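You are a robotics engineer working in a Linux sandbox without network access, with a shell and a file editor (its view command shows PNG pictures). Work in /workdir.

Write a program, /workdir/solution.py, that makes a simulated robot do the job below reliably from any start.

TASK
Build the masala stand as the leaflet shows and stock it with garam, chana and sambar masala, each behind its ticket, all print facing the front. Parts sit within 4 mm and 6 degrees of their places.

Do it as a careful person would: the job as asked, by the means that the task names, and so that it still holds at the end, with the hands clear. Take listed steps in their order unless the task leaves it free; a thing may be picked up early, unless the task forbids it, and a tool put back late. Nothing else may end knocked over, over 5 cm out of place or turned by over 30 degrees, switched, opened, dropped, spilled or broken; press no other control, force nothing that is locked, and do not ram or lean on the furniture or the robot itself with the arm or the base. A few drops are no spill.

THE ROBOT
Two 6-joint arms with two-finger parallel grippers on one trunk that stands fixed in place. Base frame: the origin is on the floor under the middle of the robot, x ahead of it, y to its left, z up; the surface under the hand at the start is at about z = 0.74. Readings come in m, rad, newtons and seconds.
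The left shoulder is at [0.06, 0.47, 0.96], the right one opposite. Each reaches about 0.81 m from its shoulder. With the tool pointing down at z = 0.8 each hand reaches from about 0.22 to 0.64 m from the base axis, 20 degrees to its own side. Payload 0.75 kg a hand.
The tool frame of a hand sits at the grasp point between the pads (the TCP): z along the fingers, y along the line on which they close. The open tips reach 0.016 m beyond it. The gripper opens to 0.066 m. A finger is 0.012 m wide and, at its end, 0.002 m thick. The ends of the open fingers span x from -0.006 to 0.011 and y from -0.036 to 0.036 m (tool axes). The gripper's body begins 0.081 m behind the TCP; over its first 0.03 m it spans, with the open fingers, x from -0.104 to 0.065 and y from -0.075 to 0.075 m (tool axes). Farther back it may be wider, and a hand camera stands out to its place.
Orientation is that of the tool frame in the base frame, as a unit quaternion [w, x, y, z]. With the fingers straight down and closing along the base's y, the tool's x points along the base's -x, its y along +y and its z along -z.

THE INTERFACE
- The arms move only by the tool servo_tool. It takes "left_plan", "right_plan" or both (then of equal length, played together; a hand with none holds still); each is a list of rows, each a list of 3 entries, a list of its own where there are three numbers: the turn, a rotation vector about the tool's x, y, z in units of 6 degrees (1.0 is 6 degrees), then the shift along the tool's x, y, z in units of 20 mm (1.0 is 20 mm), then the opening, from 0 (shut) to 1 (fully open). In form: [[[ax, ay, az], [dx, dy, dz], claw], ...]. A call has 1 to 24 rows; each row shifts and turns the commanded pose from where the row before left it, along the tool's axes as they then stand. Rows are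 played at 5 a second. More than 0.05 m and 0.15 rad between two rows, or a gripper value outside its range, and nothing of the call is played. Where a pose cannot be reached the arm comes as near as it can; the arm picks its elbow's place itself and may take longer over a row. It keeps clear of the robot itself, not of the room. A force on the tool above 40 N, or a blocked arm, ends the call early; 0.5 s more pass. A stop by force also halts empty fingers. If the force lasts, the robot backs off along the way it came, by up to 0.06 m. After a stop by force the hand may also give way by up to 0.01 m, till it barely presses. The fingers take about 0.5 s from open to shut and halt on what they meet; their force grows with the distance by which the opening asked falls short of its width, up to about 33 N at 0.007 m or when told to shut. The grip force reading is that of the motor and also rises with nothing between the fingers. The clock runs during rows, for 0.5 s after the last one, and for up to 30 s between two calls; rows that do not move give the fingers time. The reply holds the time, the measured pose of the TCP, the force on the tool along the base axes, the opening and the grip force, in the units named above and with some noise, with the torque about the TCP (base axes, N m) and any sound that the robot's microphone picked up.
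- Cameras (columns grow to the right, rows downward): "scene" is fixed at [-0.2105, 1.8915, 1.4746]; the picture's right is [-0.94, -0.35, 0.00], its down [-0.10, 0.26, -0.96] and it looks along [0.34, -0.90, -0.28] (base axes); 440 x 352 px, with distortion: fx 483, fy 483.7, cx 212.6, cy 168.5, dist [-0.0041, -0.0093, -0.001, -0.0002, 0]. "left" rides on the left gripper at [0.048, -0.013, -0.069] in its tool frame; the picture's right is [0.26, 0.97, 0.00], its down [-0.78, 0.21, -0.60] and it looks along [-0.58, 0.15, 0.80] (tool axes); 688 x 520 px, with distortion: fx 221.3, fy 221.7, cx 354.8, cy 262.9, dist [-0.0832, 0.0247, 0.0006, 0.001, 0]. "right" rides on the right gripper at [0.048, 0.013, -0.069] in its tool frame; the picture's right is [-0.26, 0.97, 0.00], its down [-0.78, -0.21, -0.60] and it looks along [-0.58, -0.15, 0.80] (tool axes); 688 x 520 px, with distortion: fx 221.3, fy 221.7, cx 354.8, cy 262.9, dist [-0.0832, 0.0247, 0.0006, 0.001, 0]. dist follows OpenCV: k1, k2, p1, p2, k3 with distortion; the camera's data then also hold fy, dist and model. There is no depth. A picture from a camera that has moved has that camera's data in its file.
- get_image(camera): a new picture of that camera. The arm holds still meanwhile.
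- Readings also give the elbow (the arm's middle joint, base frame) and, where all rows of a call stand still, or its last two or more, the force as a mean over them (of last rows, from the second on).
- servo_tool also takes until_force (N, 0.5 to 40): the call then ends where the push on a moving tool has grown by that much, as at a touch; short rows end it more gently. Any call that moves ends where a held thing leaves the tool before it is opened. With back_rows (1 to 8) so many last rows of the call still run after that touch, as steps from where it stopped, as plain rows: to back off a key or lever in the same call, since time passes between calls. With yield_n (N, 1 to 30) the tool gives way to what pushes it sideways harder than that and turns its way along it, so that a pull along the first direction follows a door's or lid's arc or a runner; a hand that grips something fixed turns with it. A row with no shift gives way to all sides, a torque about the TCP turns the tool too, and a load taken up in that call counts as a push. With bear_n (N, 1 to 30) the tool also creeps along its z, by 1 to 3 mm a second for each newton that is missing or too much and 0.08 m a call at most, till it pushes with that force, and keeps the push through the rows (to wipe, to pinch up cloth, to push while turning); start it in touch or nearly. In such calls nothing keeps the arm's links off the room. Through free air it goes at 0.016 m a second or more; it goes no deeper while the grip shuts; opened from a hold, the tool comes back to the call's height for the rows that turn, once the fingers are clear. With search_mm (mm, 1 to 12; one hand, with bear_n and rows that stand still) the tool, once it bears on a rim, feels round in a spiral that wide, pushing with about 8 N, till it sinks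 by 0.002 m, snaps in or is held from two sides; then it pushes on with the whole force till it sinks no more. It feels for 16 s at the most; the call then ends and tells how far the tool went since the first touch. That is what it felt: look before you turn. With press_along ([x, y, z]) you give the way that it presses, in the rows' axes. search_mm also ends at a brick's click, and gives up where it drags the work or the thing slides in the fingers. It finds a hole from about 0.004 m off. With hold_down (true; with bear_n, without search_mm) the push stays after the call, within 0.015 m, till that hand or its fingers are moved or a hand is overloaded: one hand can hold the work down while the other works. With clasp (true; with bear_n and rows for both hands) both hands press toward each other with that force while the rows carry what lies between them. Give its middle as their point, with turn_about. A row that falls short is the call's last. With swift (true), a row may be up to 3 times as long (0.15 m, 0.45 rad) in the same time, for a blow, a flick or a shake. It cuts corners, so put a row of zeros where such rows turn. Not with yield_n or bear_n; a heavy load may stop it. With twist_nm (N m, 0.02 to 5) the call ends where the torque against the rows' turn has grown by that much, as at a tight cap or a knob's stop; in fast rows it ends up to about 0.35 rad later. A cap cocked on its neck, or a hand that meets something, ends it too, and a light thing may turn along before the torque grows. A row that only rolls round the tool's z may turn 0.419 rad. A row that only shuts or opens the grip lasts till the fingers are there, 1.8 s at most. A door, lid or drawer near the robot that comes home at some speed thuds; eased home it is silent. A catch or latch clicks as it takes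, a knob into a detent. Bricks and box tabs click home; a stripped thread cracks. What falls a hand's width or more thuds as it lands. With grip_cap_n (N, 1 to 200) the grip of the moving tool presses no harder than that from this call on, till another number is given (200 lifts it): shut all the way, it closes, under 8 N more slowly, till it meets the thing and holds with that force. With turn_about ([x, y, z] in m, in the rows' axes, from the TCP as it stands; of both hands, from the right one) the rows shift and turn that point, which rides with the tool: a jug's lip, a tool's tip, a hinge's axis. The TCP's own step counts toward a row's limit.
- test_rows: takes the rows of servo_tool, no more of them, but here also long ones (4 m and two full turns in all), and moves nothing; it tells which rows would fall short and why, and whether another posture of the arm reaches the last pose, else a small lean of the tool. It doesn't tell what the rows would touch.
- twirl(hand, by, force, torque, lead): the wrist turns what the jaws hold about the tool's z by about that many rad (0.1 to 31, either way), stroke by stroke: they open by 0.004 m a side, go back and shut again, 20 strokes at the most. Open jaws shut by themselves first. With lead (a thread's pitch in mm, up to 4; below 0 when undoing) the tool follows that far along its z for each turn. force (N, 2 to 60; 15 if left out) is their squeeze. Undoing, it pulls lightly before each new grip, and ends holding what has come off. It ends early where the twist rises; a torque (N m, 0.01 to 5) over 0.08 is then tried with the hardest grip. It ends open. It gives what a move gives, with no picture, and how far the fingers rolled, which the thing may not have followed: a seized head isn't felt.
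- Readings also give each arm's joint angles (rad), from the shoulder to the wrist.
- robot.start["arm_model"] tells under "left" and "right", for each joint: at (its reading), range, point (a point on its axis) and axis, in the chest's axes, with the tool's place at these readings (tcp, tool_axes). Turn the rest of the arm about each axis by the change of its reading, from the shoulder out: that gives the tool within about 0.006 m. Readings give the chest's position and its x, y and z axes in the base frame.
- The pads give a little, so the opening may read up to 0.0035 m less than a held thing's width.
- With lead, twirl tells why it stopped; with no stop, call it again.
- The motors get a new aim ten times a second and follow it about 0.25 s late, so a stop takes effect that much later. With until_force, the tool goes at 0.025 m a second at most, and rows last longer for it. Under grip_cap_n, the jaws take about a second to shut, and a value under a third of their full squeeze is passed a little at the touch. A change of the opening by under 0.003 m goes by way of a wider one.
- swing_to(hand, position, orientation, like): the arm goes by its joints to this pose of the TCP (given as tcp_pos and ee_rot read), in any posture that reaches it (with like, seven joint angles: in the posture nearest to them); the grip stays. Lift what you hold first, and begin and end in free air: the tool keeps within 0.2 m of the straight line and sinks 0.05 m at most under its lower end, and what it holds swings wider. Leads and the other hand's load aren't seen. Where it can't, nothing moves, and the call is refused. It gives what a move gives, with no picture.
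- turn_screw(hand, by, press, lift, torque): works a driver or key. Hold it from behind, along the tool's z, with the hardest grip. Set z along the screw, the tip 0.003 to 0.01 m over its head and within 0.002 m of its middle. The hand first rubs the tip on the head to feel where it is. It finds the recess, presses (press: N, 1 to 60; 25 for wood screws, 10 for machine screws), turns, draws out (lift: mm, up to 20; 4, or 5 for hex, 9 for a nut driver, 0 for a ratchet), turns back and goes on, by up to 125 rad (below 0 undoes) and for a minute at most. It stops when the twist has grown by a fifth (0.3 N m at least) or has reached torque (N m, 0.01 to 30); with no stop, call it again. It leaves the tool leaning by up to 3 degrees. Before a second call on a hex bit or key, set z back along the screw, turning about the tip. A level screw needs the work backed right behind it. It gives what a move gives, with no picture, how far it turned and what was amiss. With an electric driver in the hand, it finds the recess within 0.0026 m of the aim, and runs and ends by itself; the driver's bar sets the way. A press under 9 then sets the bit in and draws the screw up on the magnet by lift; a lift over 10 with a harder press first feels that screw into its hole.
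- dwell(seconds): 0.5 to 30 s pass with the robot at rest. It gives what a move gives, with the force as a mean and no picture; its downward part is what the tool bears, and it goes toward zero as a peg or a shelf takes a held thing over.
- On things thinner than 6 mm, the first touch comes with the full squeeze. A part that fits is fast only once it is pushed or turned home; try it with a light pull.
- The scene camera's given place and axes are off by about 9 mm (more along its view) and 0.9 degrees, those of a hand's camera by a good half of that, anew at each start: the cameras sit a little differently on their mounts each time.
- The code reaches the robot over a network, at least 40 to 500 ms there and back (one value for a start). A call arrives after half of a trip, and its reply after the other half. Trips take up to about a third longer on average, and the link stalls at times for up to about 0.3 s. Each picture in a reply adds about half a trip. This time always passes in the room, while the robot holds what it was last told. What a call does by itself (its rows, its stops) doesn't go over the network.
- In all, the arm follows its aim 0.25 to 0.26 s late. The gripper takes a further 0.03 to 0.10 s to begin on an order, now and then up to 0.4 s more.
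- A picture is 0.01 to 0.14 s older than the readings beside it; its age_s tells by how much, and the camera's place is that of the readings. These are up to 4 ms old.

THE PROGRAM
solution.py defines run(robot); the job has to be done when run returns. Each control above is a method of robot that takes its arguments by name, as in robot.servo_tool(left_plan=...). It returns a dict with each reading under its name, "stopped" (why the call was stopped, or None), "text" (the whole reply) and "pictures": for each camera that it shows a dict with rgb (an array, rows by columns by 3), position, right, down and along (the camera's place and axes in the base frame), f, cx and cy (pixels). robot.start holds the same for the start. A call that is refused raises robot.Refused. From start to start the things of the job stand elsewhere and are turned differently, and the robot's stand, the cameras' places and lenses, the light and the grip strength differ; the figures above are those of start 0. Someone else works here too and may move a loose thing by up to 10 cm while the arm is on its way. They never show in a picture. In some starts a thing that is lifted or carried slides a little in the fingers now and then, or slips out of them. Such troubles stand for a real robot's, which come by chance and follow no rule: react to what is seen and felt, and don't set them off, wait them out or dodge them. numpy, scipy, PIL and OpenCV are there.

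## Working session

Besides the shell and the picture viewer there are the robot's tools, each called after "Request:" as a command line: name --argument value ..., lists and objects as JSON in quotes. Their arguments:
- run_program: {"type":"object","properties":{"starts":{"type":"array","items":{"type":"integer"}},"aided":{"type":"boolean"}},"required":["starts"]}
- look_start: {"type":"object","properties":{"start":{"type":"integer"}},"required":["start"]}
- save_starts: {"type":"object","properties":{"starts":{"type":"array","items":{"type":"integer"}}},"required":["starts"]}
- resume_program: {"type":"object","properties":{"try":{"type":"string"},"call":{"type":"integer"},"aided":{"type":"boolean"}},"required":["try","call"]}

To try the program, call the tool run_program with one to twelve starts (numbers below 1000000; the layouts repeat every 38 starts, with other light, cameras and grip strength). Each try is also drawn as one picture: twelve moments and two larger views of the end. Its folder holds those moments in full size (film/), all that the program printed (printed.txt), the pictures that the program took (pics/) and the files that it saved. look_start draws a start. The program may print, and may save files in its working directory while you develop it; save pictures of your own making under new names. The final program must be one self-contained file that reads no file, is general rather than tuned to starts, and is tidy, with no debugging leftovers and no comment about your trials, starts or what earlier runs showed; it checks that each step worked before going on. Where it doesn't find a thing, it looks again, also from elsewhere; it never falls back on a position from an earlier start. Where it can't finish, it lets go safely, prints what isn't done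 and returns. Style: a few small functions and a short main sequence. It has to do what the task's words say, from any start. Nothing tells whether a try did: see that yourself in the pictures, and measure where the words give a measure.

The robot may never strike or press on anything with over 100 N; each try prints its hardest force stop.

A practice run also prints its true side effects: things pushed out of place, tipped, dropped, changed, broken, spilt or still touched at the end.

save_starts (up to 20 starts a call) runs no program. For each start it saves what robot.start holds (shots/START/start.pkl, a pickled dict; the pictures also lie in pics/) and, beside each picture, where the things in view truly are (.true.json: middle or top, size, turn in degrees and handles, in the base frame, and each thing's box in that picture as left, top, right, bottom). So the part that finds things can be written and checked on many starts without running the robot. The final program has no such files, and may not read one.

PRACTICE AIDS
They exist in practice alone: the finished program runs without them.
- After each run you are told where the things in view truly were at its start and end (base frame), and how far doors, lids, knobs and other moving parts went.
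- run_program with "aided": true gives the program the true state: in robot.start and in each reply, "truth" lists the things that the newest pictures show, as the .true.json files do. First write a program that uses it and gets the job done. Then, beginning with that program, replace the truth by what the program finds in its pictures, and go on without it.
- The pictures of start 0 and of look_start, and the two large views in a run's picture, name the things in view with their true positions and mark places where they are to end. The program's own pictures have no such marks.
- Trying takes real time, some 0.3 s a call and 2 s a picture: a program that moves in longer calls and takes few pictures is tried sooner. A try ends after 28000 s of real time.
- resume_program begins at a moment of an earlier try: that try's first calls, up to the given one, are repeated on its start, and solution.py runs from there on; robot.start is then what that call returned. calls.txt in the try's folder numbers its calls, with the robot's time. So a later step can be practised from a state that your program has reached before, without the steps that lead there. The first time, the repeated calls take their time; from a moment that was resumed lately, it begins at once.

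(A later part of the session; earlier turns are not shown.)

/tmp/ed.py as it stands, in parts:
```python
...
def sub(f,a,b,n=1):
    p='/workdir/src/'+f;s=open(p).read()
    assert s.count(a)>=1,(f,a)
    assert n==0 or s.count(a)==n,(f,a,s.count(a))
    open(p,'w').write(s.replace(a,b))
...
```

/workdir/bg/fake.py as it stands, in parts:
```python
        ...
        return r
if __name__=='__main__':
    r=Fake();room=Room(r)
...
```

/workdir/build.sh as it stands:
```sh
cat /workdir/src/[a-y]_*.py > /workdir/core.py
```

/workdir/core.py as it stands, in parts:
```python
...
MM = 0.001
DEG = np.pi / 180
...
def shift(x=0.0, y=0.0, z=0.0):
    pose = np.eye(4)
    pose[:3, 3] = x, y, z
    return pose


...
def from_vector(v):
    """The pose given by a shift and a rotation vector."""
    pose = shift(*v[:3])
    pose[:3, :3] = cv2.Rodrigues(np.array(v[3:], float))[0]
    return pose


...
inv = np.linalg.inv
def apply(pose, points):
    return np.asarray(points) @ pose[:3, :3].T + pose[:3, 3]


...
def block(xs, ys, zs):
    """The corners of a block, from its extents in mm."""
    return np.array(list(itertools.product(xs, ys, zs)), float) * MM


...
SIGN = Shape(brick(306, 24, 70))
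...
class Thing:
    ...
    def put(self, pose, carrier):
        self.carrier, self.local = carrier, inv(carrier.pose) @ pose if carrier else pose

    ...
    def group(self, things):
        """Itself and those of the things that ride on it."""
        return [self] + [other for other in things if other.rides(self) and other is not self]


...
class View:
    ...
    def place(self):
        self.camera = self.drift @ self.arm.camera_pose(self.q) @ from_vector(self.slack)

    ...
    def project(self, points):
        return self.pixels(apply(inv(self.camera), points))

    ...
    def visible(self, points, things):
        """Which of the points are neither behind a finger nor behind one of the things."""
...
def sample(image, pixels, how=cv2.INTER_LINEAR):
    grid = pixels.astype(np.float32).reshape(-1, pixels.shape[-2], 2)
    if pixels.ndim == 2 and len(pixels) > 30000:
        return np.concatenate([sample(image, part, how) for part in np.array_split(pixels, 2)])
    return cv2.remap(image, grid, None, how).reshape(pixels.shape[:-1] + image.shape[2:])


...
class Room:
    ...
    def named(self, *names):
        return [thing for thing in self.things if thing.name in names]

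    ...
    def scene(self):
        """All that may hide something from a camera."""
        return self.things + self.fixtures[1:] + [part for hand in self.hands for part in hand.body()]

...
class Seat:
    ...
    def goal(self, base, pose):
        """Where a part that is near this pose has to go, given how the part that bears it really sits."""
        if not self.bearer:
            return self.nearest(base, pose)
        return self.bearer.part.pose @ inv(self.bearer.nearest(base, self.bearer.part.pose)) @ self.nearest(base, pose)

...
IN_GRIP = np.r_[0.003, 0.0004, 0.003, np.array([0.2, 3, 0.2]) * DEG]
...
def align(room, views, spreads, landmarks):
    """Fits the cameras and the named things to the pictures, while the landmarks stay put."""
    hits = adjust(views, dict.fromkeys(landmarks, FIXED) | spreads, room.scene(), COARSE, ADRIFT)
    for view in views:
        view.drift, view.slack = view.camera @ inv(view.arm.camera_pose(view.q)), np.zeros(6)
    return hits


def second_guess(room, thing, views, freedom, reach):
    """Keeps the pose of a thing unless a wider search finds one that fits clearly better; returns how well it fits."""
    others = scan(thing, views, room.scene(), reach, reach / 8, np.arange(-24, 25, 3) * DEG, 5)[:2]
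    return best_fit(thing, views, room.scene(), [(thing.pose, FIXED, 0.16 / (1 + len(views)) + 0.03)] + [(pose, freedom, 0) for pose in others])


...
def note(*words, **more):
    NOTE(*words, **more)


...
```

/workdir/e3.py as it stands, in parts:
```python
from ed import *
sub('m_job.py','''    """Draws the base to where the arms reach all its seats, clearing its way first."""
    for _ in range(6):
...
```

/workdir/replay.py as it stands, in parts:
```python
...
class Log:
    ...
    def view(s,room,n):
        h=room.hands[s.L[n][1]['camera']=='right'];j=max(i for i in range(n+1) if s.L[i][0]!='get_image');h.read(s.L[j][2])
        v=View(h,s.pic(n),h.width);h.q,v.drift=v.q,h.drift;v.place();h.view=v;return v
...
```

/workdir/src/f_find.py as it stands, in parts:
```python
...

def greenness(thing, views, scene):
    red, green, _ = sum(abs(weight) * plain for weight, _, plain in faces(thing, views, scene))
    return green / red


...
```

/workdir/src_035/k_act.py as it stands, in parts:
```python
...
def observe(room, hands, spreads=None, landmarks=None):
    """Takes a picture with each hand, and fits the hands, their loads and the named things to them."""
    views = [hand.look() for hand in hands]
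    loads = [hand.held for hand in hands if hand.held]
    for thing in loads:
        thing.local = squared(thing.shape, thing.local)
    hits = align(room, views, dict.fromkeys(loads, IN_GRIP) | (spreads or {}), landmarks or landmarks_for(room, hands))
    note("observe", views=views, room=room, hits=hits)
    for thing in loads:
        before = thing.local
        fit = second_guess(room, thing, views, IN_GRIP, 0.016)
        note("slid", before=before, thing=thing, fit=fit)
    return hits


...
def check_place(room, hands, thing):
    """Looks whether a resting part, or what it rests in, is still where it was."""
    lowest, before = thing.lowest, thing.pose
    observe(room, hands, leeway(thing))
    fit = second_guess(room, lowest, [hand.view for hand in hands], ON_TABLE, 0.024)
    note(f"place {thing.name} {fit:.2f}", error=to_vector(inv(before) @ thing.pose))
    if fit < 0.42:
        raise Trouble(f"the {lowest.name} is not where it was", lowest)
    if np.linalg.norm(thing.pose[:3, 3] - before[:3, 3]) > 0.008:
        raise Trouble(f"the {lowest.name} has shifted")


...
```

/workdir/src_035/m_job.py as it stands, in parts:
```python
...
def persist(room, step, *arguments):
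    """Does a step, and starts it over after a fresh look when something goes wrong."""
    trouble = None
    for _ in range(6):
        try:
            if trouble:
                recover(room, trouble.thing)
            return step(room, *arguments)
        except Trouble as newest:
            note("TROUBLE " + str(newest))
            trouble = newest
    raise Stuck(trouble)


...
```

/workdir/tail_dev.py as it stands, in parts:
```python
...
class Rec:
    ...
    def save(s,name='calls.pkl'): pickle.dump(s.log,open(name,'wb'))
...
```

View /workdir/v/a.png

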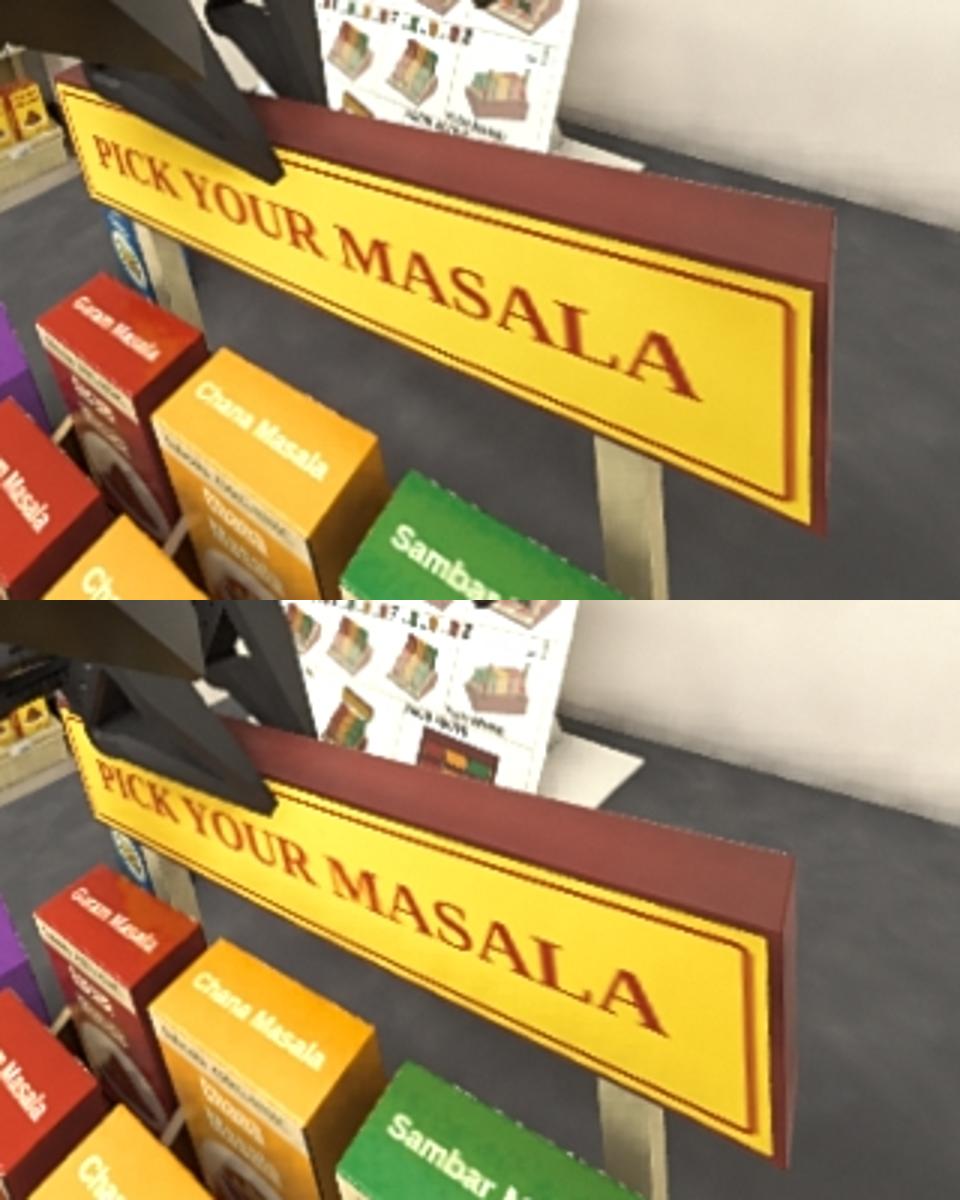

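```bash
cd /workdir && sh build.sh; cat > t70.py <<'E'
"""seated sign: does the fit find its place along its length again?"""
from replay import *
import copy
def case(run):
    log=Log(run);T=log.text
    i=max(k for k,l in enumerate(T) if '==== sign' in l);k=int(T[i].split()[0])
    j=max(k for k,l in enumerate(T) if l.split()[1:2] in(['there'],['stuck']));w=T[j].split();n=int(w[0]);err=np.r_[np.array(w[2:5],float)*MM,np.array(w[6:9],float)*DEG]
    room=log.room(k);hand=room.hands[w[9][0]=='r'];seat=room.steps[-1][0];sign=room.named('sign')[0]
    end=log.room(int(next(l for l in T if ' inspect ' in l).split()[0]))
    room.base.local=end.base.local
    for h in room.hands: h.drift=np.eye(4)
    views=[log.view(room,m) for m in(n-1,n)]
    sign.put(seat.goal(room.base,sign.pose)@from_vector(err*(0,1,1,1,1,1)),hand);hand.held=sign
    return room,views,sign,seat,err
def trial(room,views,sign,seat,dx,fit):
    saved=[(v,v.drift.copy(),v.arm.drift.copy()) for v in views];local=sign.local
    sign.local=local@shift(x=dx*MM)
    fit(room,views,sign)
    x=(inv(seat.goal(room.base,sign.pose))@sign.pose)[0,3]/MM
    sign.local=local
    for v,a,b in saved: v.drift,v.arm.drift=a,b;v.slack=np.zeros(6);v.place()
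    return x
def plain(room,views,sign):
    align(room,views,{sign:IN_GRIP},room.base.group(room.things));second_guess(room,sign,views,IN_GRIP,0.016)
FULL=SIGN.edges
def variant(name):
    p,w=FULL;front=(np.abs(w[:,2])>.9)&(p[:,1]<0)
    SIGN.edges={'full':FULL,'nofront':(p[~front],w[~front]),'inset':(np.where(front[:,None],p*(150/153,1,1),p),w)}[name]
if __name__=='__main__':
  for run in sys.argv[1:]:
    room,views,sign,seat,err=case(run);variant('nofront');pose=sign.pose
    for _ in range(2):
        plain(room,views,sign);sign.put(seat.goal(room.base,sign.pose)@from_vector(err*(0,1,1,1,1,1)),sign.carrier)
    s=f'{run[-3:]} log {err[0]/MM:4.1f}'
    for name in('full','nofront','inset'):
        variant(name);s+=f' | {name} '+' '.join(f'{trial(room,views,sign,seat,dx,plain):4.1f}' for dx in(-7,-3.5,0,3.5,7))
    print(s,flush=True)
E
export OMP_NUM_THREADS=1; (python t70.py 035_start{205,206,208,211,213,214,216} 033_start{190,196} > /tmp/a.txt 2>&1 & python t70.py 035_start{217,219,226} 033_start{200,202} 032_start{156,161,166,169} > /tmp/b.txt 2>&1; wait); cat /tmp/a.txt /tmp/b.txt | cut -c1-200
```

```text
205 log -0.7 | full -3.2 -3.1 -0.7  2.6  4.8 | nofront -5.3 -3.1 -0.6  2.8  5.1 | inset -6.1 -3.5 -0.6  1.6  1.7
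206 log  1.3 | full  1.1  1.3  1.4  3.7  3.8 | nofront -6.6  1.4  1.6  4.1  7.9 | inset  0.9  1.0  1.2  4.0  4.2
208 log -0.5 | full -0.5 -0.5 -0.4 -0.3 -0.3 | nofront -1.0 -0.9 -0.7 -0.5  1.0 | inset -3.3 -0.7 -0.7 -0.7  2.1
211 log -1.9 | full -7.7 -2.0 -1.8  4.5  6.0 | nofront -5.1 -1.8 -1.6  5.4  5.6 | inset -4.9 -1.7 -1.7  3.2  5.6
213 log  0.2 | full -5.6 -2.8  0.0  2.8  2.8 | nofront -6.1 -2.9  1.2  2.8  2.9 | inset -6.0 -2.1  0.4  2.8  2.8
214 log -0.8 | full -4.4 -0.7 -0.6 -0.6  7.1 | nofront -4.6 -0.5 -0.4  3.2  7.3 | inset -3.5 -3.4 -0.5  2.8 -0.6
216 log -0.1 | full -2.2 -2.1 -0.1  0.1  0.1 | nofront -4.5 -3.2 -2.3 -1.1  1.7 | inset -5.0 -2.7 -0.1  2.2  2.3
190 log -2.0 | full -2.5 -2.4  0.5  3.8  5.4 | nofront -5.6 -2.0  1.0  4.5  7.0 | inset -5.2 -2.5  0.4  1.7 -2.6
196 log -0.6 | full -0.7 -0.6 -0.5  2.0  5.0 | nofront -5.9 -2.2 -0.8  2.1  5.6 | inset -3.5 -3.5 -1.1  2.1  4.5
217 log  1.2 | full  0.7  1.0  1.6  1.8  2.3 | nofront  0.6  1.2  1.3  1.9  1.7 | inset  0.8  1.2  1.3  2.1  1.7
219 log  0.1 | full -5.4 -3.4 -0.2  2.7  2.6 | nofront -6.9 -3.6  0.6  2.5  2.6 | inset -6.8 -2.2 -0.1  2.6  2.6
226 log  1.4 | full -6.2  1.3  1.3  3.9  7.3 | nofront  1.3  3.3  3.3  3.4  7.1 | inset -1.8  1.3  1.5  4.0  6.5
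200 log -0.5 | full -3.2 -3.3 -0.1  2.8  2.8 | nofront -7.6 -6.8 -1.2 -7.8 -4.7 | inset -6.7 -2.9 -0.1 -6.8  2.3
202 log  0.0 | full  2.6  2.7 -0.0  2.8  2.8 | nofront -6.8 -3.4 -0.1  2.7  2.8 | inset  2.8 -1.9  0.1  2.8  2.9
156 log  0.2 | full -7.6 -3.0  0.2  0.3  0.3 | nofront -7.7 -3.5  0.2  0.3  0.4 | inset -4.5 -2.6  0.1  0.2  0.0
161 log -0.2 | full -0.5 -0.2 -0.0  0.1  0.2 | nofront -5.3  0.5  1.6  2.7  5.4 | inset -3.1 -0.3 -0.1  0.6  2.5
166 log -0.5 | full -5.6 -0.6 -0.5  1.6  6.7 | nofront -2.1 -1.5 -1.0 -0.2  0.8 | inset -3.3 -3.1 -1.1  3.4  3.6
169 log  0.1 | full -7.1 -2.8  0.1  3.0  0.0 | nofront -6.8 -3.5 -0.0 -0.0  7.1 | inset -4.5 -3.8  0.1  2.9  6.0
```

```bash
cd /workdir && cat > t71.py <<'E'
from t70 import *
from t50 import rect
rows=[];ims=[]
for run in sys.argv[1:]:
    room,views,sign,seat,err=case(run);variant('full')
    for _ in range(2):
        plain(room,views,sign);sign.put(seat.goal(room.base,sign.pose)@from_vector(err*(0,1,1,1,1,1)),sign.carrier)
    v=next(v for v in views if v.arm is not sign.carrier)
    im=np.ascontiguousarray(v.rgb[::-1,::-1]);cv2.putText(im,run[-3:]+str((apply(inv(sign.pose),v.camera[:3,3])/MM).round()),(5,30),0,1,(0,255,255),2);ims.append(cv2.resize(im,None,fx=.5,fy=.5,interpolation=cv2.INTER_AREA))
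while len(ims)%5: ims.append(ims[0]*0)
Image.fromarray(np.vstack([np.hstack(ims[k:k+5]) for k in range(0,len(ims),5)])).save('v/a.png')
E
export OMP_NUM_THREADS=1; python t71.py 035_start{205,206,208,211,213,214,216} 033_start{190,196} 035_start{217,219,226} 033_start{200,202} 032_start{156,161,166,169,174,177} 2>&1 | tail -5; grep -n "def clearness" -A22 src/*.py; grep -n "def vantage" -A32 src/*.py
```

```text
src/h_room.py:70:def clearness(view, thing, scene):
src/h_room.py-71-    """How well a view fixes the thing within the plane of its broad face, in pixels for each mm."""
src/h_room.py-72-    points, ways = view.edge_points(thing, scene)
src/h_room.py-73-    if len(points) < 10:
src/h_room.py-74-        return 0
src/h_room.py-75-    rows = view.edge_rates(points, ways)[0] @ twist_map(thing.pose @ shift(z=0.02))[:, [0, 2, 4]] / (1, 1, thing.shape.high[0] + 0.03)
src/h_room.py-76-    return np.sqrt(np.linalg.eigvalsh(rows.T @ rows)[0].clip(0)) * MM
src/h_room.py-77-
src/h_room.py-78-
src/h_room.py-79-def vantage(hand, thing, scene, around, merit):
src/h_room.py-80-    """Joint readings, clear of what is around, from which the hand's camera sees a broad face of the thing best."""
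src/h_room.py-81-    places = shift(*apply(thing.pose, thing.shape.high * (0, 0, 0.5))) @ OUTLOOKS
src/h_room.py-82-    tools = places @ shift(*-hand.mount[:3, 3])
src/h_room.py-83-    rays = OUTLOOKS[:, :3, 3]
src/h_room.py-84-    promise = np.abs(rays @ thing.pose[:3, 1]) / (rays ** 2).sum(1) - 0.3 * hand.strain(tools, 0.6) + np.random.rand(len(rays))
src/h_room.py-85-    stances = [hand.q, *hand.solve(tools[np.argsort(-promise)[:np.isfinite(promise).sum()]])]
src/h_room.py-86-    view, options = copy.copy(hand.view), [(0, hand.q)]
src/h_room.py-87-    view.drift, view.slack = np.eye(4), np.zeros(6)
src/h_room.py-88-    for view.q in itertools.islice((q for q in stances if around.clear(hand.solids(q, hand.width), 0.04)), 40):
src/h_room.py-89-        view.place()
src/h_room.py-90-        options.append((merit(view, thing, scene) - 0.1 * np.abs(view.q - hand.q).max(), view.q))
src/h_room.py-91-    return max(options, key=lambda option: option[0])
src/h_room.py-92-
src/h_room.py:79:def vantage(hand, thing, scene, around, merit):
src/h_room.py-80-    """Joint readings, clear of what is around, from which the hand's camera sees a broad face of the thing best."""
src/h_room.py-81-    places = shift(*apply(thing.pose, thing.shape.high * (0, 0, 0.5))) @ OUTLOOKS
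src/h_room.py-82-    tools = places @ shift(*-hand.mount[:3, 3])
src/h_room.py-83-    rays = OUTLOOKS[:, :3, 3]
src/h_room.py-84-    promise = np.abs(rays @ thing.pose[:3, 1]) / (rays ** 2).sum(1) - 0.3 * hand.strain(tools, 0.6) + np.random.rand(len(rays))
src/h_room.py-85-    stances = [hand.q, *hand.solve(tools[np.argsort(-promise)[:np.isfinite(promise).sum()]])]
src/h_room.py-86-    view, options = copy.copy(hand.view), [(0, hand.q)]
src/h_room.py-87-    view.drift, view.slack = np.eye(4), np.zeros(6)
src/h_room.py-88-    for view.q in itertools.islice((q for q in stances if around.clear(hand.solids(q, hand.width), 0.04)), 40):
src/h_room.py-89-        view.place()
src/h_room.py-90-        options.append((merit(view, thing, scene) - 0.1 * np.abs(view.q - hand.q).max(), view.q))
src/h_room.py-91-    return max(options, key=lambda option: option[0])
src/h_room.py-92-
src/h_room.py-93-
src/h_room.py-94-def calibrate_cameras(room):
src/h_room.py-95-    """Sees the fingers against the wall, to learn where each camera sits and what white is to it."""
src/h_room.py-96-    for hand in room.hands[::-1]:
src/h_room.py-97-        for lift in (0, 0.06, -0.04):
src/h_room.py-98-            room.travel(hand, room.stance(hand, *np.add(WALL_VIEW, (0, 0, lift, 0, 200 * abs(lift)))))
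src/h_room.py-99-            views = []
src/h_room.py-100-            for opening in (FULL_WIDTH, 0.02):
src/h_room.py-101-                hand.grip(opening)
src/h_room.py-102-                views.append(hand.look())
src/h_room.py-103-            hand.mount, fit = fit_mount(hand, views)
src/h_room.py-104-            if fit > 0.6:
src/h_room.py-105-                break
src/h_room.py-106-        else:
src/h_room.py-107-            raise Trouble(f"the {hand.name} camera does not show the fingers")
src/h_room.py-108-        hand.white = np.float32(np.median(views[0].rgb[20:150].reshape(-1, 3), 0))
src/h_room.py-109-        hand.grip(0.002)
src/h_room.py-110-
src/h_room.py-111-
```

View /workdir/v/a.png

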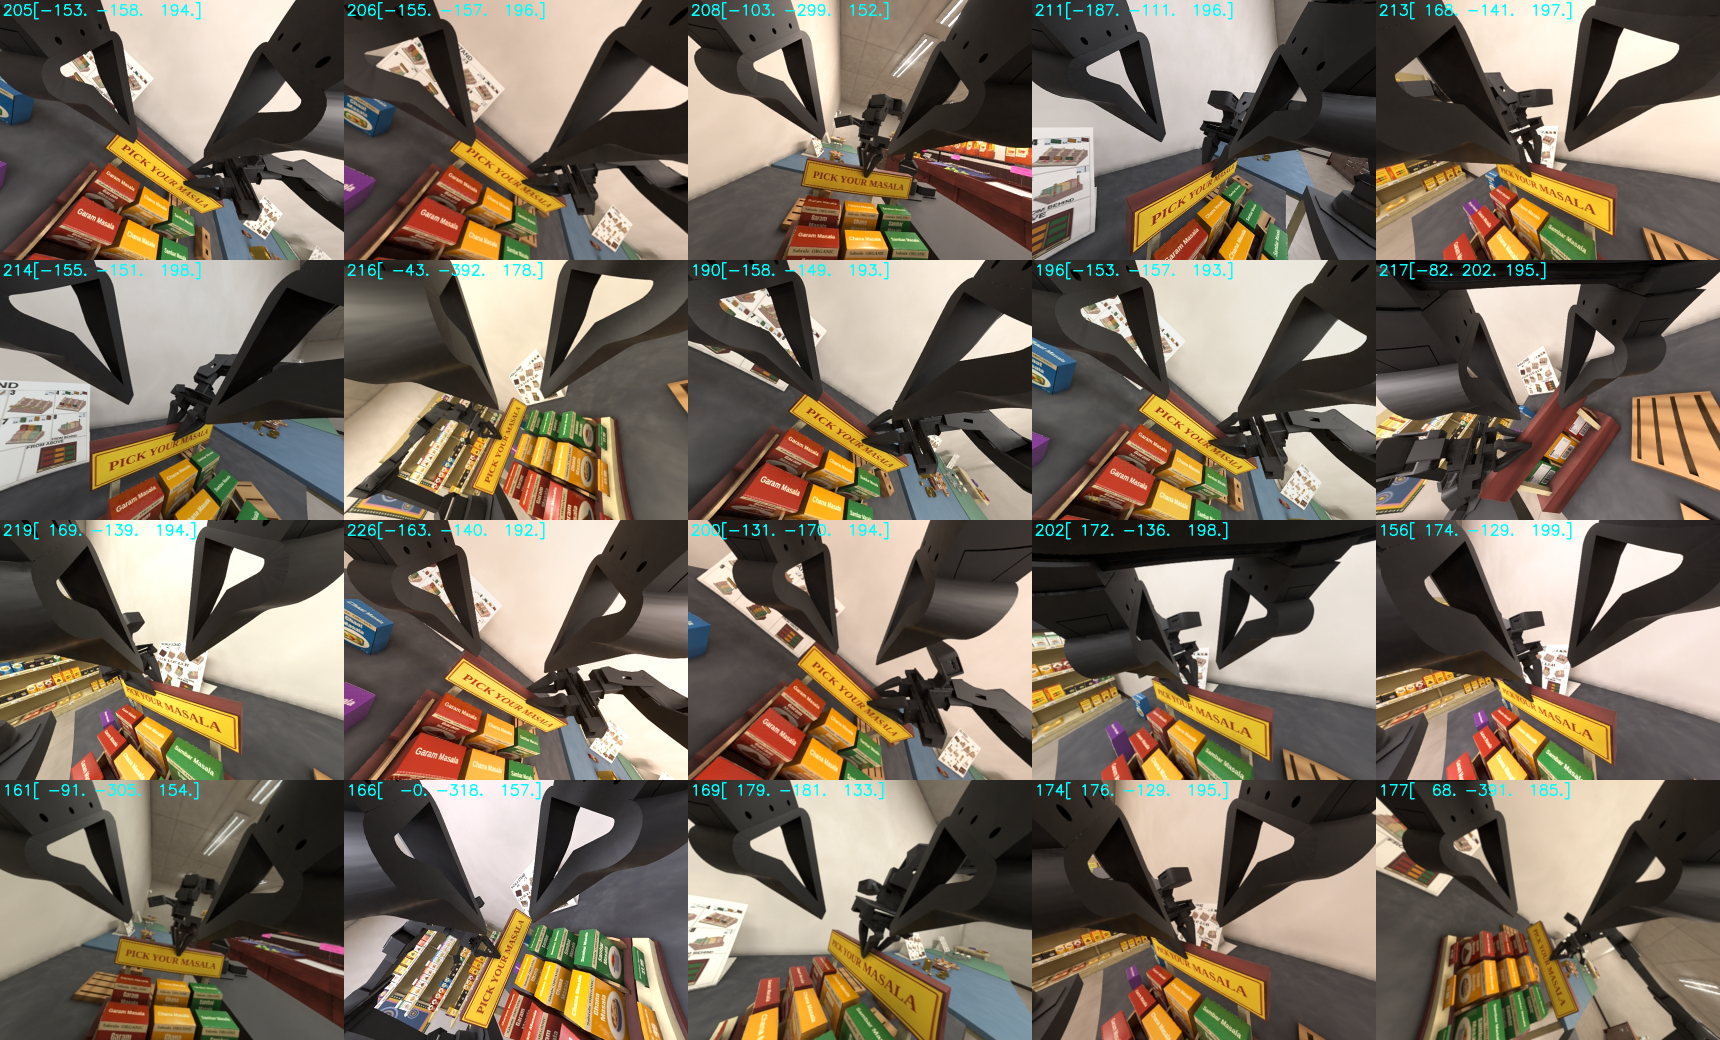

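```bash
cd /workdir && cat > t72.py <<'E'
from t70 import *
def ends(sign,views,scene):
    line=np.arange(-20,20,0.25);step=np.r_[[1/12]*12,[-1/12]*12]
    for view,end in itertools.product(views,(1,-1)):
        points=apply(sign.pose,block(end*(150+line),[-12],(25,35,45)))
        if view.visible(points,{sign,*scene}).all():
            pixels=view.project(points)
            yellow=(sample(view.rgb,pixels)/view.arm.white@(0,1,-1)).reshape(-1,3).mean(1)
            falls=np.correlate(yellow,step,'valid')
            yield view.arm is sign.carrier,end,end*(line[falls.argmax()+12]-.125),falls.max(),np.linalg.norm(pixels[-3]-pixels[0])/40,yellow
if __name__=='__main__':
  im=np.full((1000,1300,3),255,np.uint8);r=0
  for run in sys.argv[1:]:
    room,views,sign,seat,err=case(run);variant('full')
    for _ in range(2):
        plain(room,views,sign);sign.put(seat.goal(room.base,sign.pose)@from_vector(err*(0,1,1,1,1,1)),sign.carrier)
    E=list(ends(sign,views,room.scene()))
    print(run[-3:],*[f'[{"own" if o else "wit"} {e:2d} d={d:5.1f} s={s:.2f} r={res:.2f}]' for o,e,d,s,res,_ in E],flush=True)
    for k,(*_,y) in enumerate(E):
        x0,y0=(r//10)*650+k*215,(r%10)*100+90
        cv2.polylines(im,[np.int32(np.c_[x0+np.arange(160)*1.25,y0-y*100])],False,(0,0,0));cv2.line(im,(x0+100,y0),(x0+100,y0-80),(255,0,0))
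    r+=1
  Image.fromarray(im).save('v/a.png')
E
export OMP_NUM_THREADS=1; python t72.py 035_start{205,206,208,211,213,214,216} 033_start{190,196} 035_start{217,219,226} 033_start{200,202} 032_start{156,161,166,169,174,177} 2>&1 | tail -25
```

```text
205 [wit  1 d= -0.1 s=0.21 r=0.51]
206 [wit  1 d=  3.6 s=0.18 r=0.50]
208 [wit  1 d=  2.9 s=0.16 r=0.56] [wit -1 d= -1.6 s=0.26 r=0.82] [own -1 d=  0.4 s=0.01 r=0.56]
211 [wit -1 d= -1.9 s=0.42 r=2.26]
213 [wit  1 d=  3.1 s=0.47 r=1.82]
214 [wit -1 d= -0.9 s=0.51 r=1.78]
216 [own  1 d=-10.1 s=0.00 r=0.51] [wit  1 d=  0.6 s=0.19 r=0.45] [wit -1 d= -3.4 s=0.30 r=0.88]
190 [wit  1 d= -4.9 s=0.21 r=0.49] [wit -1 d= -3.1 s=0.43 r=1.18] [own -1 d= -9.6 s=0.00 r=0.34]
196 [wit  1 d=  3.6 s=0.21 r=0.52] [wit -1 d= -1.4 s=0.44 r=1.12]
217
219 [wit  1 d=  3.1 s=0.42 r=1.86]
226 [wit  1 d=  4.9 s=0.16 r=0.47] [wit -1 d=  0.9 s=0.31 r=1.23]
200 [wit  1 d=  2.1 s=0.22 r=0.62] [wit -1 d= -3.4 s=0.36 r=1.05]
202 [wit  1 d=  3.1 s=0.49 r=1.92] [wit -1 d=  1.6 s=0.14 r=0.36]
156 [own  1 d=  9.1 s=0.01 r=0.32] [wit  1 d=  0.6 s=0.43 r=2.07] [wit -1 d= -1.9 s=0.11 r=0.35]
161 [wit  1 d=  2.6 s=0.16 r=0.58] [wit -1 d= -1.4 s=0.23 r=0.79]
166 [own  1 d=  9.1 s=0.02 r=0.58] [wit -1 d= -1.6 s=0.38 r=1.15]
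169 [wit -1 d=  1.4 s=0.15 r=0.32] [own -1 d= -5.1 s=0.00 r=0.34]
174 [wit  1 d=  1.1 s=0.44 r=1.95] [wit -1 d= -1.1 s=0.14 r=0.34]
177 [wit  1 d=  2.4 s=0.33 r=0.94] [wit -1 d=  1.1 s=0.14 r=0.43]
```

View /workdir/v/a.png

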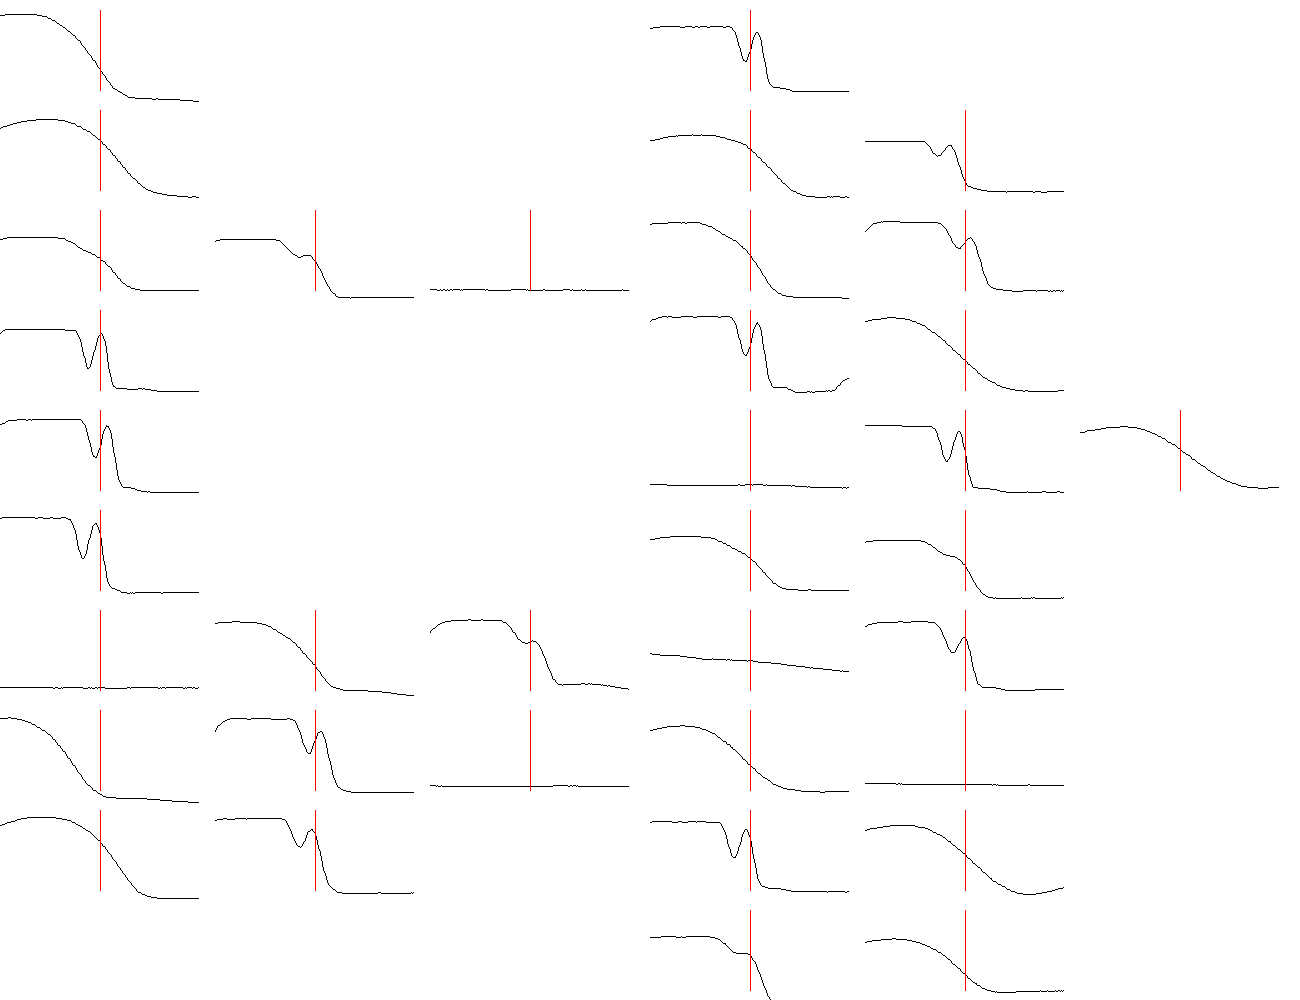

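```bash
cd /workdir && python - <<'E'
from ed import *
sub('src/f_find.py','''def greenness(''','''def centre_sign(sign, views, scene):
    """Slides the sign along its length till its print ends where the yellow does; edges alone mistake the print's frame for its end."""
    line, slides, weights = np.arange(-14, 14, 0.25), [0], [0.15]
    for view, end, z in itertools.product(views, (1, -1), (15, 25, 35, 45, 55)):
        points = apply(sign.pose, block(end * (152 + line), [-12], [z]))
        if view.visible(points, scene).all():
            pixels = view.project(points)
            falls = np.correlate(sample(view.rgb, pixels) / view.arm.white @ (0, 1, -1), np.repeat((1, -1), 12) / 12)
            slides.append(end * line[falls.argmax() + 12] * MM)
            weights.append((falls.max() > 0.1) * (falls.max() * np.linalg.norm(pixels[-1] - pixels[0]) / np.ptp(line)) ** 2 * 3)
    sign.local = sign.local @ shift(x=np.average(slides, weights=weights))


def greenness(''')
sub('src/k_act.py','''        note("slid", before=before''','''        if thing.shape is SIGN:
            centre_sign(thing, views, room.scene())
        note("slid", before=before''')
E
sh build.sh; cat > t73.py <<'E'
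from t70 import *
def new(room,views,sign):
    plain(room,views,sign);centre_sign(sign,views,room.scene())
for run in sys.argv[1:]:
    room,views,sign,seat,err=case(run)
    for _ in range(2):
        plain(room,views,sign);sign.put(seat.goal(room.base,sign.pose)@from_vector(err*(0,1,1,1,1,1)),sign.carrier)
    print(run[-3:],*[f'{trial(room,views,sign,seat,dx,new):4.1f}' for dx in(-10,-7,-3.5,0,3.5,7,10)],flush=True)
E
export OMP_NUM_THREADS=1; (python t73.py 035_start{205,206,208,211,213,214,216} 033_start{190,196} 032_start174 > /tmp/a.txt 2>&1 & python t73.py 035_start{217,219,226} 033_start{200,202} 032_start{156,161,166,169,177} > /tmp/b.txt 2>&1; wait); cat /tmp/a.txt /tmp/b.txt | cut -c1-200; cd runs/035_start216;  python ../../mont.py 3 0.85 o203r.jpg o204r.jpg o205r.jpg o206r.jpg o208r.jpg o210r.jpg
```

```text
Traceback (most recent call last):
  File "/workdir/t73.py", line 8, in <module>
    print(run[-3:],*[f'{trial(room,views,sign,seat,dx,new):4.1f}' for dx in(-10,-7,-3.5,0,3.5,7,10)],flush=True)
                        ~~~~~^^^^^^^^^^^^^^^^^^^^^^^^^^^^^
  File "/workdir/t70.py", line 18, in trial
    fit(room,views,sign)
    ~~~^^^^^^^^^^^^^^^^^
  File "/workdir/t73.py", line 3, in new
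    plain(room,views,sign);centre_sign(sign,views,room.scene())
                           ^^^^^^^^^^^
NameError: name 'centre_sign' is not defined
Traceback (most recent call last):
  File "/workdir/t73.py", line 8, in <module>
    print(run[-3:],*[f'{trial(room,views,sign,seat,dx,new):4.1f}' for dx in(-10,-7,-3.5,0,3.5,7,10)],flush=True)
                        ~~~~~^^^^^^^^^^^^^^^^^^^^^^^^^^^^^
  File "/workdir/t70.py", line 18, in trial
    fit(room,views,sign)
    ~~~^^^^^^^^^^^^^^^^^
  File "/workdir/t73.py", line 3, in new
    plain(room,views,sign);centre_sign(sign,views,room.scene())
                           ^^^^^^^^^^^
NameError: name 'centre_sign' is not definedTraceback (most recent call last):
  File "<stdin>", line 2, in <module>
  File "/workdir/ed.py", line 3, in sub
    p='/workdir/src/'+f;s=open(p).read()
                          ~~~~^^^
FileNotFoundError: [Errno 2] No such file or directory: '/workdir/src/src/f_find.py'
```

View /workdir/v/a.png

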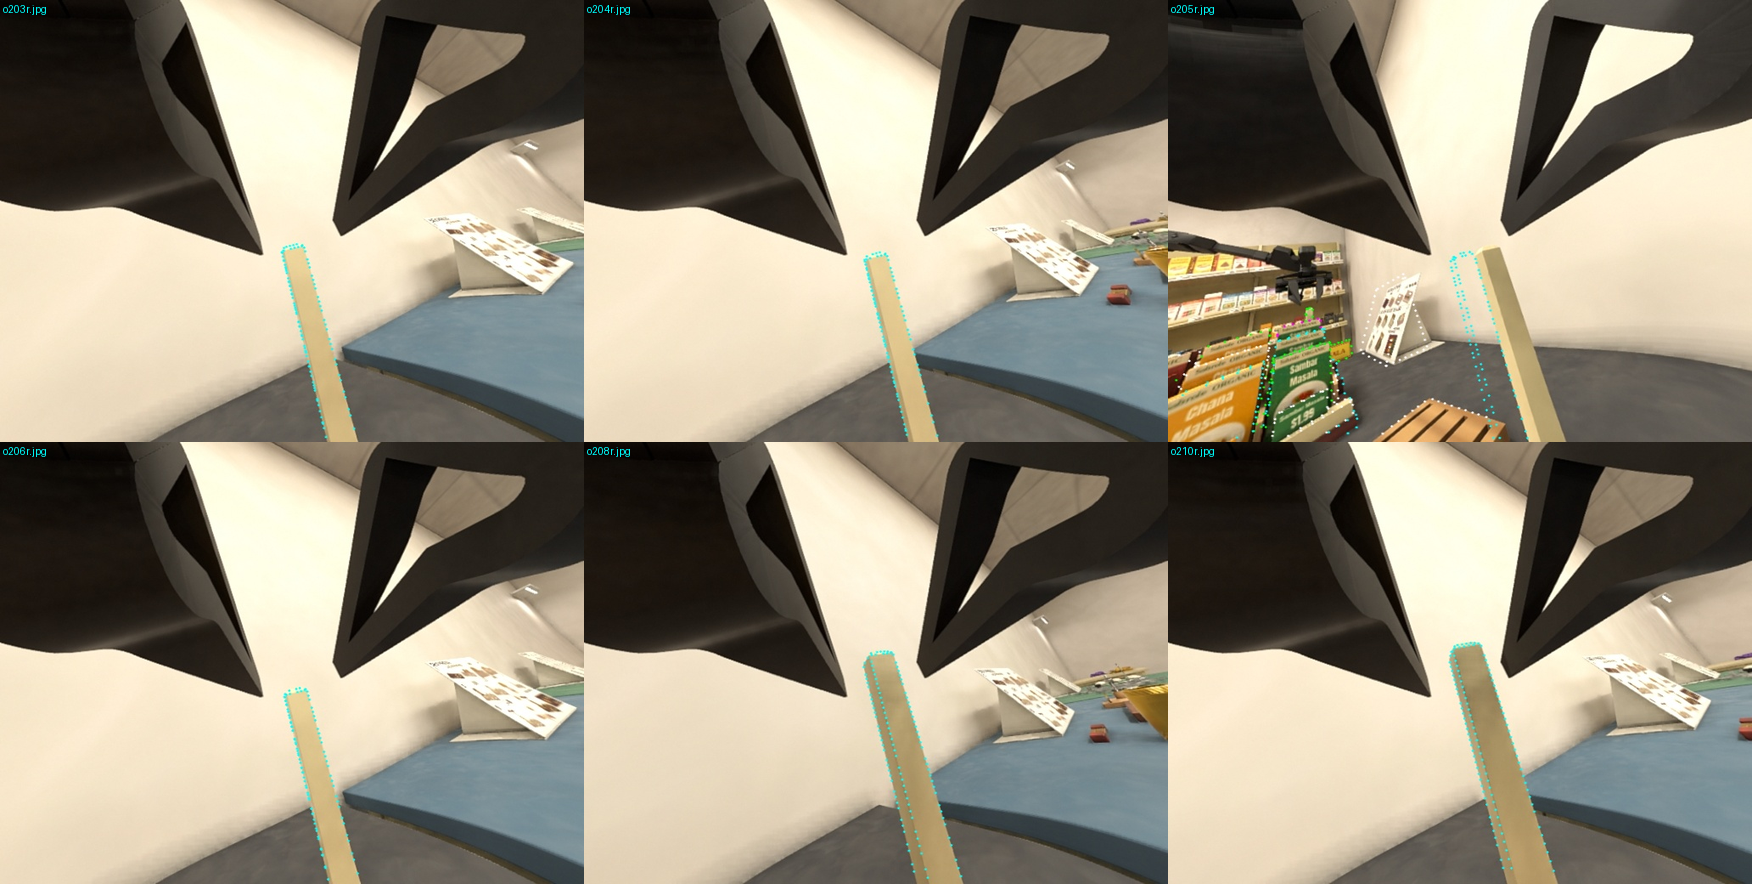

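```bash
cd /workdir && python - <<'E'
from ed import *
sub('f_find.py','''def greenness(''','''def centre_sign(sign, views, scene):
    """Slides the sign along its length till its print ends where the yellow does; edges alone mistake the print's frame for its end."""
    line, slides, weights = np.arange(-14, 14, 0.25), [0], [0.05]
    for view, end, z in itertools.product(views, (1, -1), (15, 25, 35, 45, 55)):
        points = apply(sign.pose, block(end * (152 + line), [-12], [z]))
        if view.visible(points, scene).all():
            pixels = view.project(points)
            falls = np.correlate(sample(view.rgb, pixels) / view.arm.white @ (0, 1, -1), np.repeat((1, -1), 12) / 12)
            slides.append(end * line[falls.argmax() + 12] * MM)
            weights.append((falls.max() > 0.1) * (falls.max() * np.linalg.norm(pixels[-1] - pixels[0]) / np.ptp(line)) ** 2)
    sign.local = sign.local @ shift(x=np.average(slides, weights=weights))


def greenness(''')
sub('k_act.py','''        note("slid", before=before''','''        if thing.shape is SIGN:
            centre_sign(thing, views, room.scene())
        note("slid", before=before''')
sub('k_act.py','before[:3, 3]) > 0.008:','before[:3, 3]) > 0.012:')
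sub('m_job.py','for _ in range(6):','for _ in range(8):')
E
sh build.sh; export OMP_NUM_THREADS=1; (python t73.py 035_start{205,206,208,211,213,214,216} 033_start{190,196} 032_start174 > /tmp/a.txt 2>&1 & python t73.py 035_start{217,219,226} 033_start{200,202} 032_start{156,161,166,169,177} > /tmp/b.txt 2>&1; wait); cat /tmp/a.txt /tmp/b.txt | cut -c1-200; python t48.py 035 divider | cut -c1-220
```

```text
205 -2.4 -2.4 -2.3 -2.2 -2.0 -1.9 -1.8
206  0.8  2.0  1.9  2.0  2.3  2.3  2.7
208  0.1  0.1  0.2  0.2  0.2  0.2  0.2
211  0.0 -0.0 -0.0 -0.1 -0.1 -0.1 -0.0
213  1.2  1.1  1.3  1.4  1.2  1.3  1.4
214  0.9  0.9  0.8  0.9  0.9  1.0  1.0
216 -1.9 -1.5 -1.4 -1.3 -1.2 -1.1 -1.0
190 -1.8 -1.7 -1.7 -1.5 -1.2 -1.1 -0.8
196  0.3  0.4  0.5  0.4  0.4  0.7  0.5
174 -1.2 -0.9 -0.8 -0.9 -0.9 -1.0 -1.1
217  0.6  0.7  1.2  1.4  2.0  2.3  1.7
219  1.0  1.0  1.1  1.2  1.5  1.5  1.4
226  2.2  2.7  2.7  2.7  2.8  3.0  3.3
200 -1.9 -1.8 -1.9 -1.6 -1.4 -1.4 -1.7
202  1.4  1.4  1.3  1.4  1.4  1.5  0.9
156 -1.4 -1.3 -1.3 -1.3 -1.2 -1.2 -1.4
161  0.2  0.2  0.3  0.4  0.5  0.5  0.8
166 -0.5 -0.1  0.1  0.2  0.2  0.4  0.5
169 -1.4 -1.3 -1.3 -1.4 -1.4 -1.4 -1.3
177  0.2  0.3  0.5  0.5  0.5  0.5  0.6
divider
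205 189 77[-1] 69:1 68:6 S68 67:7 S68 ~58:0 49:2 39:3 31:3 22:2 14:2 5:2 -0:7 S-0 
205 241 77[1] 70:1 67:9 S68 ~63:-2 56:0 49:1 42:1 34:1 26:1 18:1 9:1 1:2 T1 
205 302 75[0] 67:0 60:2 52:1 43:2 36:2 27:1 18:2 8:0 1:2 T1 
205 341 75[1] 67:1 57:1 49:2 40:1 32:3 24:1 15:1 7:3 -1:3 T0 
206 190 72[0] 67:1 60:0 52:2 46:2 38:2 30:2 22:1 13:1 6:1 1:5 T-0 
206 235 76[0] 70:2 64:1 54:1 46:1 38:3 25:1 16:1 9:2 0:3 T-0 
206 275 77[1] 69:0 60:1 51:1 43:1 36:1 29:1 21:1 13:1 6:1 -0:6 S-0 
206 310 78[2] 68:-1 60:0 50:-1 41:-1 31:0 23:0 14:-1 6:-1 1:11 S-1 
208 198 82[1] 72:1 62:-1 51:0 38:0 29:0 23:1 18:1 15:3 S15 9:16 S12/3° ~7:11 S12/4° ~1:6 S9/7° FAIL
208 267 77[1] 66:-2 55:-1 47:0 39:1 31:1 22:1 13:0 3:1 -0:3 T-0 
208 306 74[1] 65:0 56:0 47:1 39:1 31:0 22:0 15:1 7:0 -0:3 T-0 
208 345 76[1] 65:1 56:0 48:1 41:1 33:0 24:1 17:1 8:1 0:2 T-0 
208 379 74[0] 68:9 S68 ~68:13 S67 ~63:-3 59:0 53:0 43:1 33:1 24:2 14:2 4:2 0:12 S-1 
211 188 74[1] 67:1 58:0 50:0 43:1 33:1 25:1 16:0 9:1 0:2 T-0 
211 226 75[2] 66:0 57:-2 48:-1 41:0 33:0 23:0 17:6 S16 ~8:-5 1:2 T1 
211 285 74[2] 66:-1 58:-1 50:-1 41:1 33:1 26:1 18:2 11:2 4:0 1:13 S9/6° FAIL
211 310 75[1] 67:0 58:0 50:0 40:0 31:1 22:-1 13:1 6:1 -0:3 T-0 
211 357 74[1] 64:-1 56:1 47:1 37:0 28:0 19:-1 10:1 0:2 T0 
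213 258 76[2] 65:-2 57:-2 49:0 41:-1 33:0 24:-1 17:-1 8:-1 0:0 T-0 
213 319 72[2] 65:-2 61:0 53:-2 46:-1 38:0 31:0 23:0 16:-1 6:-1 -0:4 T-0 
213 376 75[2] 66:-1 58:0 48:-1 40:0 32:0 24:0 16:0 8:0 1:5 T0 
213 433 75[2] 66:0 57:0 47:-1 38:-1 29:0 19:0 10:1 2:1 T1 
214 195 77[1] 71:1 63:0 56:0 50:1 39:0 30:0 23:1 16:1 7:-1 0:3 T-0 
214 239 72[-1] 66:1 58:2 49:2 41:3 31:3 23:3 15:3 7:3 1:3 T-0 
214 278 76[0] 68:2 61:2 53:2 44:1 35:2 27:1 18:2 9:3 1:3 T0 
214 323 76[1] 67:1 58:1 49:1 41:1 32:0 24:1 16:1 9:1 0:3 T-0 
216 207 72[0] 65:2 56:1 49:3 40:1 32:1 24:2 17:2 8:2 1:2 T1 
216 263 77[0] 69:2 69:16 S68 ~61:0 57:2 46:1 37:2 28:2 19:2 9:1 0:3 T0 
216 307 73[0] 63:1 54:1 45:0 38:2 34:4 32:6 S29/2° ~22:0 15:2 7:2 1:5 T-0 
216 351 73[1] 63:0 55:1 47:-1 40:0 35:1 31:3 19:0 10:1 5:4 4:9 S8/6° FAIL
216 383 73[0] 67:0 61:1 54:1 44:2 36:3 30:3 21:3 18:6 S18 ~16:-2 S20/5° ~12:1 6:3 3:6 S8/6° 4:4 3:7 S9/6° FAIL
216 414 72[1] 58:0 48:1 43:3 35:1 27:0 26:5 S25 24:6 S25 ~16:-3 12:10 S16/2° ~23:-2 S23 ~24:19 S24 ~23:-2 S23 ~21:5 S22 FAIL
216 471 76[2] 69:0 62:0 54:-1 46:-1 37:-1 28:-1 20:0 10:-1 1:2 T1 
217 281 76[0] 70:1 63:2 54:0 46:1 36:2 28:1 21:2 12:1 1:0 T1 
217 339 73[0] 68:1 66:3 S66 57:0 45:-1 37:1 30:3 21:1 15:3 7:2 -1:3 T0 
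217 398 73[1] 68:-1 62:0 56:0 48:1 40:0 33:0 25:1 17:1 10:-1 1:1 T0 
217 457 75[1] 67:1 59:1 49:1 40:1 32:0 24:0 14:1 5:1 -0:11 S-1 
219 196 78[-1] 72:1 68:2 61:2 52:3 43:2 34:1 26:2 17:2 10:3 1:3 T-0 
219 232 76[2] 67:8 S69 ~63:-2 59:-3 49:0 40:0 31:0 21:-1 11:0 2:0 T-0 
219 282 69[1] 68:3 S69 63:0 56:1 50:0 42:0 34:-1 25:0 16:1 8:1 0:0 T-0 
219 349 77[1] 67:1 57:0 47:0 36:0 26:1 16:0 7:0 0:7 S-0 
226 183 76[0] 67:0 60:-1 55:0 48:0 45:2 S44 33:1 24:1 14:1 4:3 -1:5 T0 
226 222 77[0] 71:0 65:1 57:1 48:1 38:2 30:2 21:1 12:1 3:2 0:4 T0 
226 259 72[2] 68:6 57:0 44:-1 34:-1 25:0 16:-1 6:0 -0:6 S1 
226 293 76[1] 66:1 58:1 48:0 38:1 30:0 21:0 13:1 4:0 -1:3 T-0 
```

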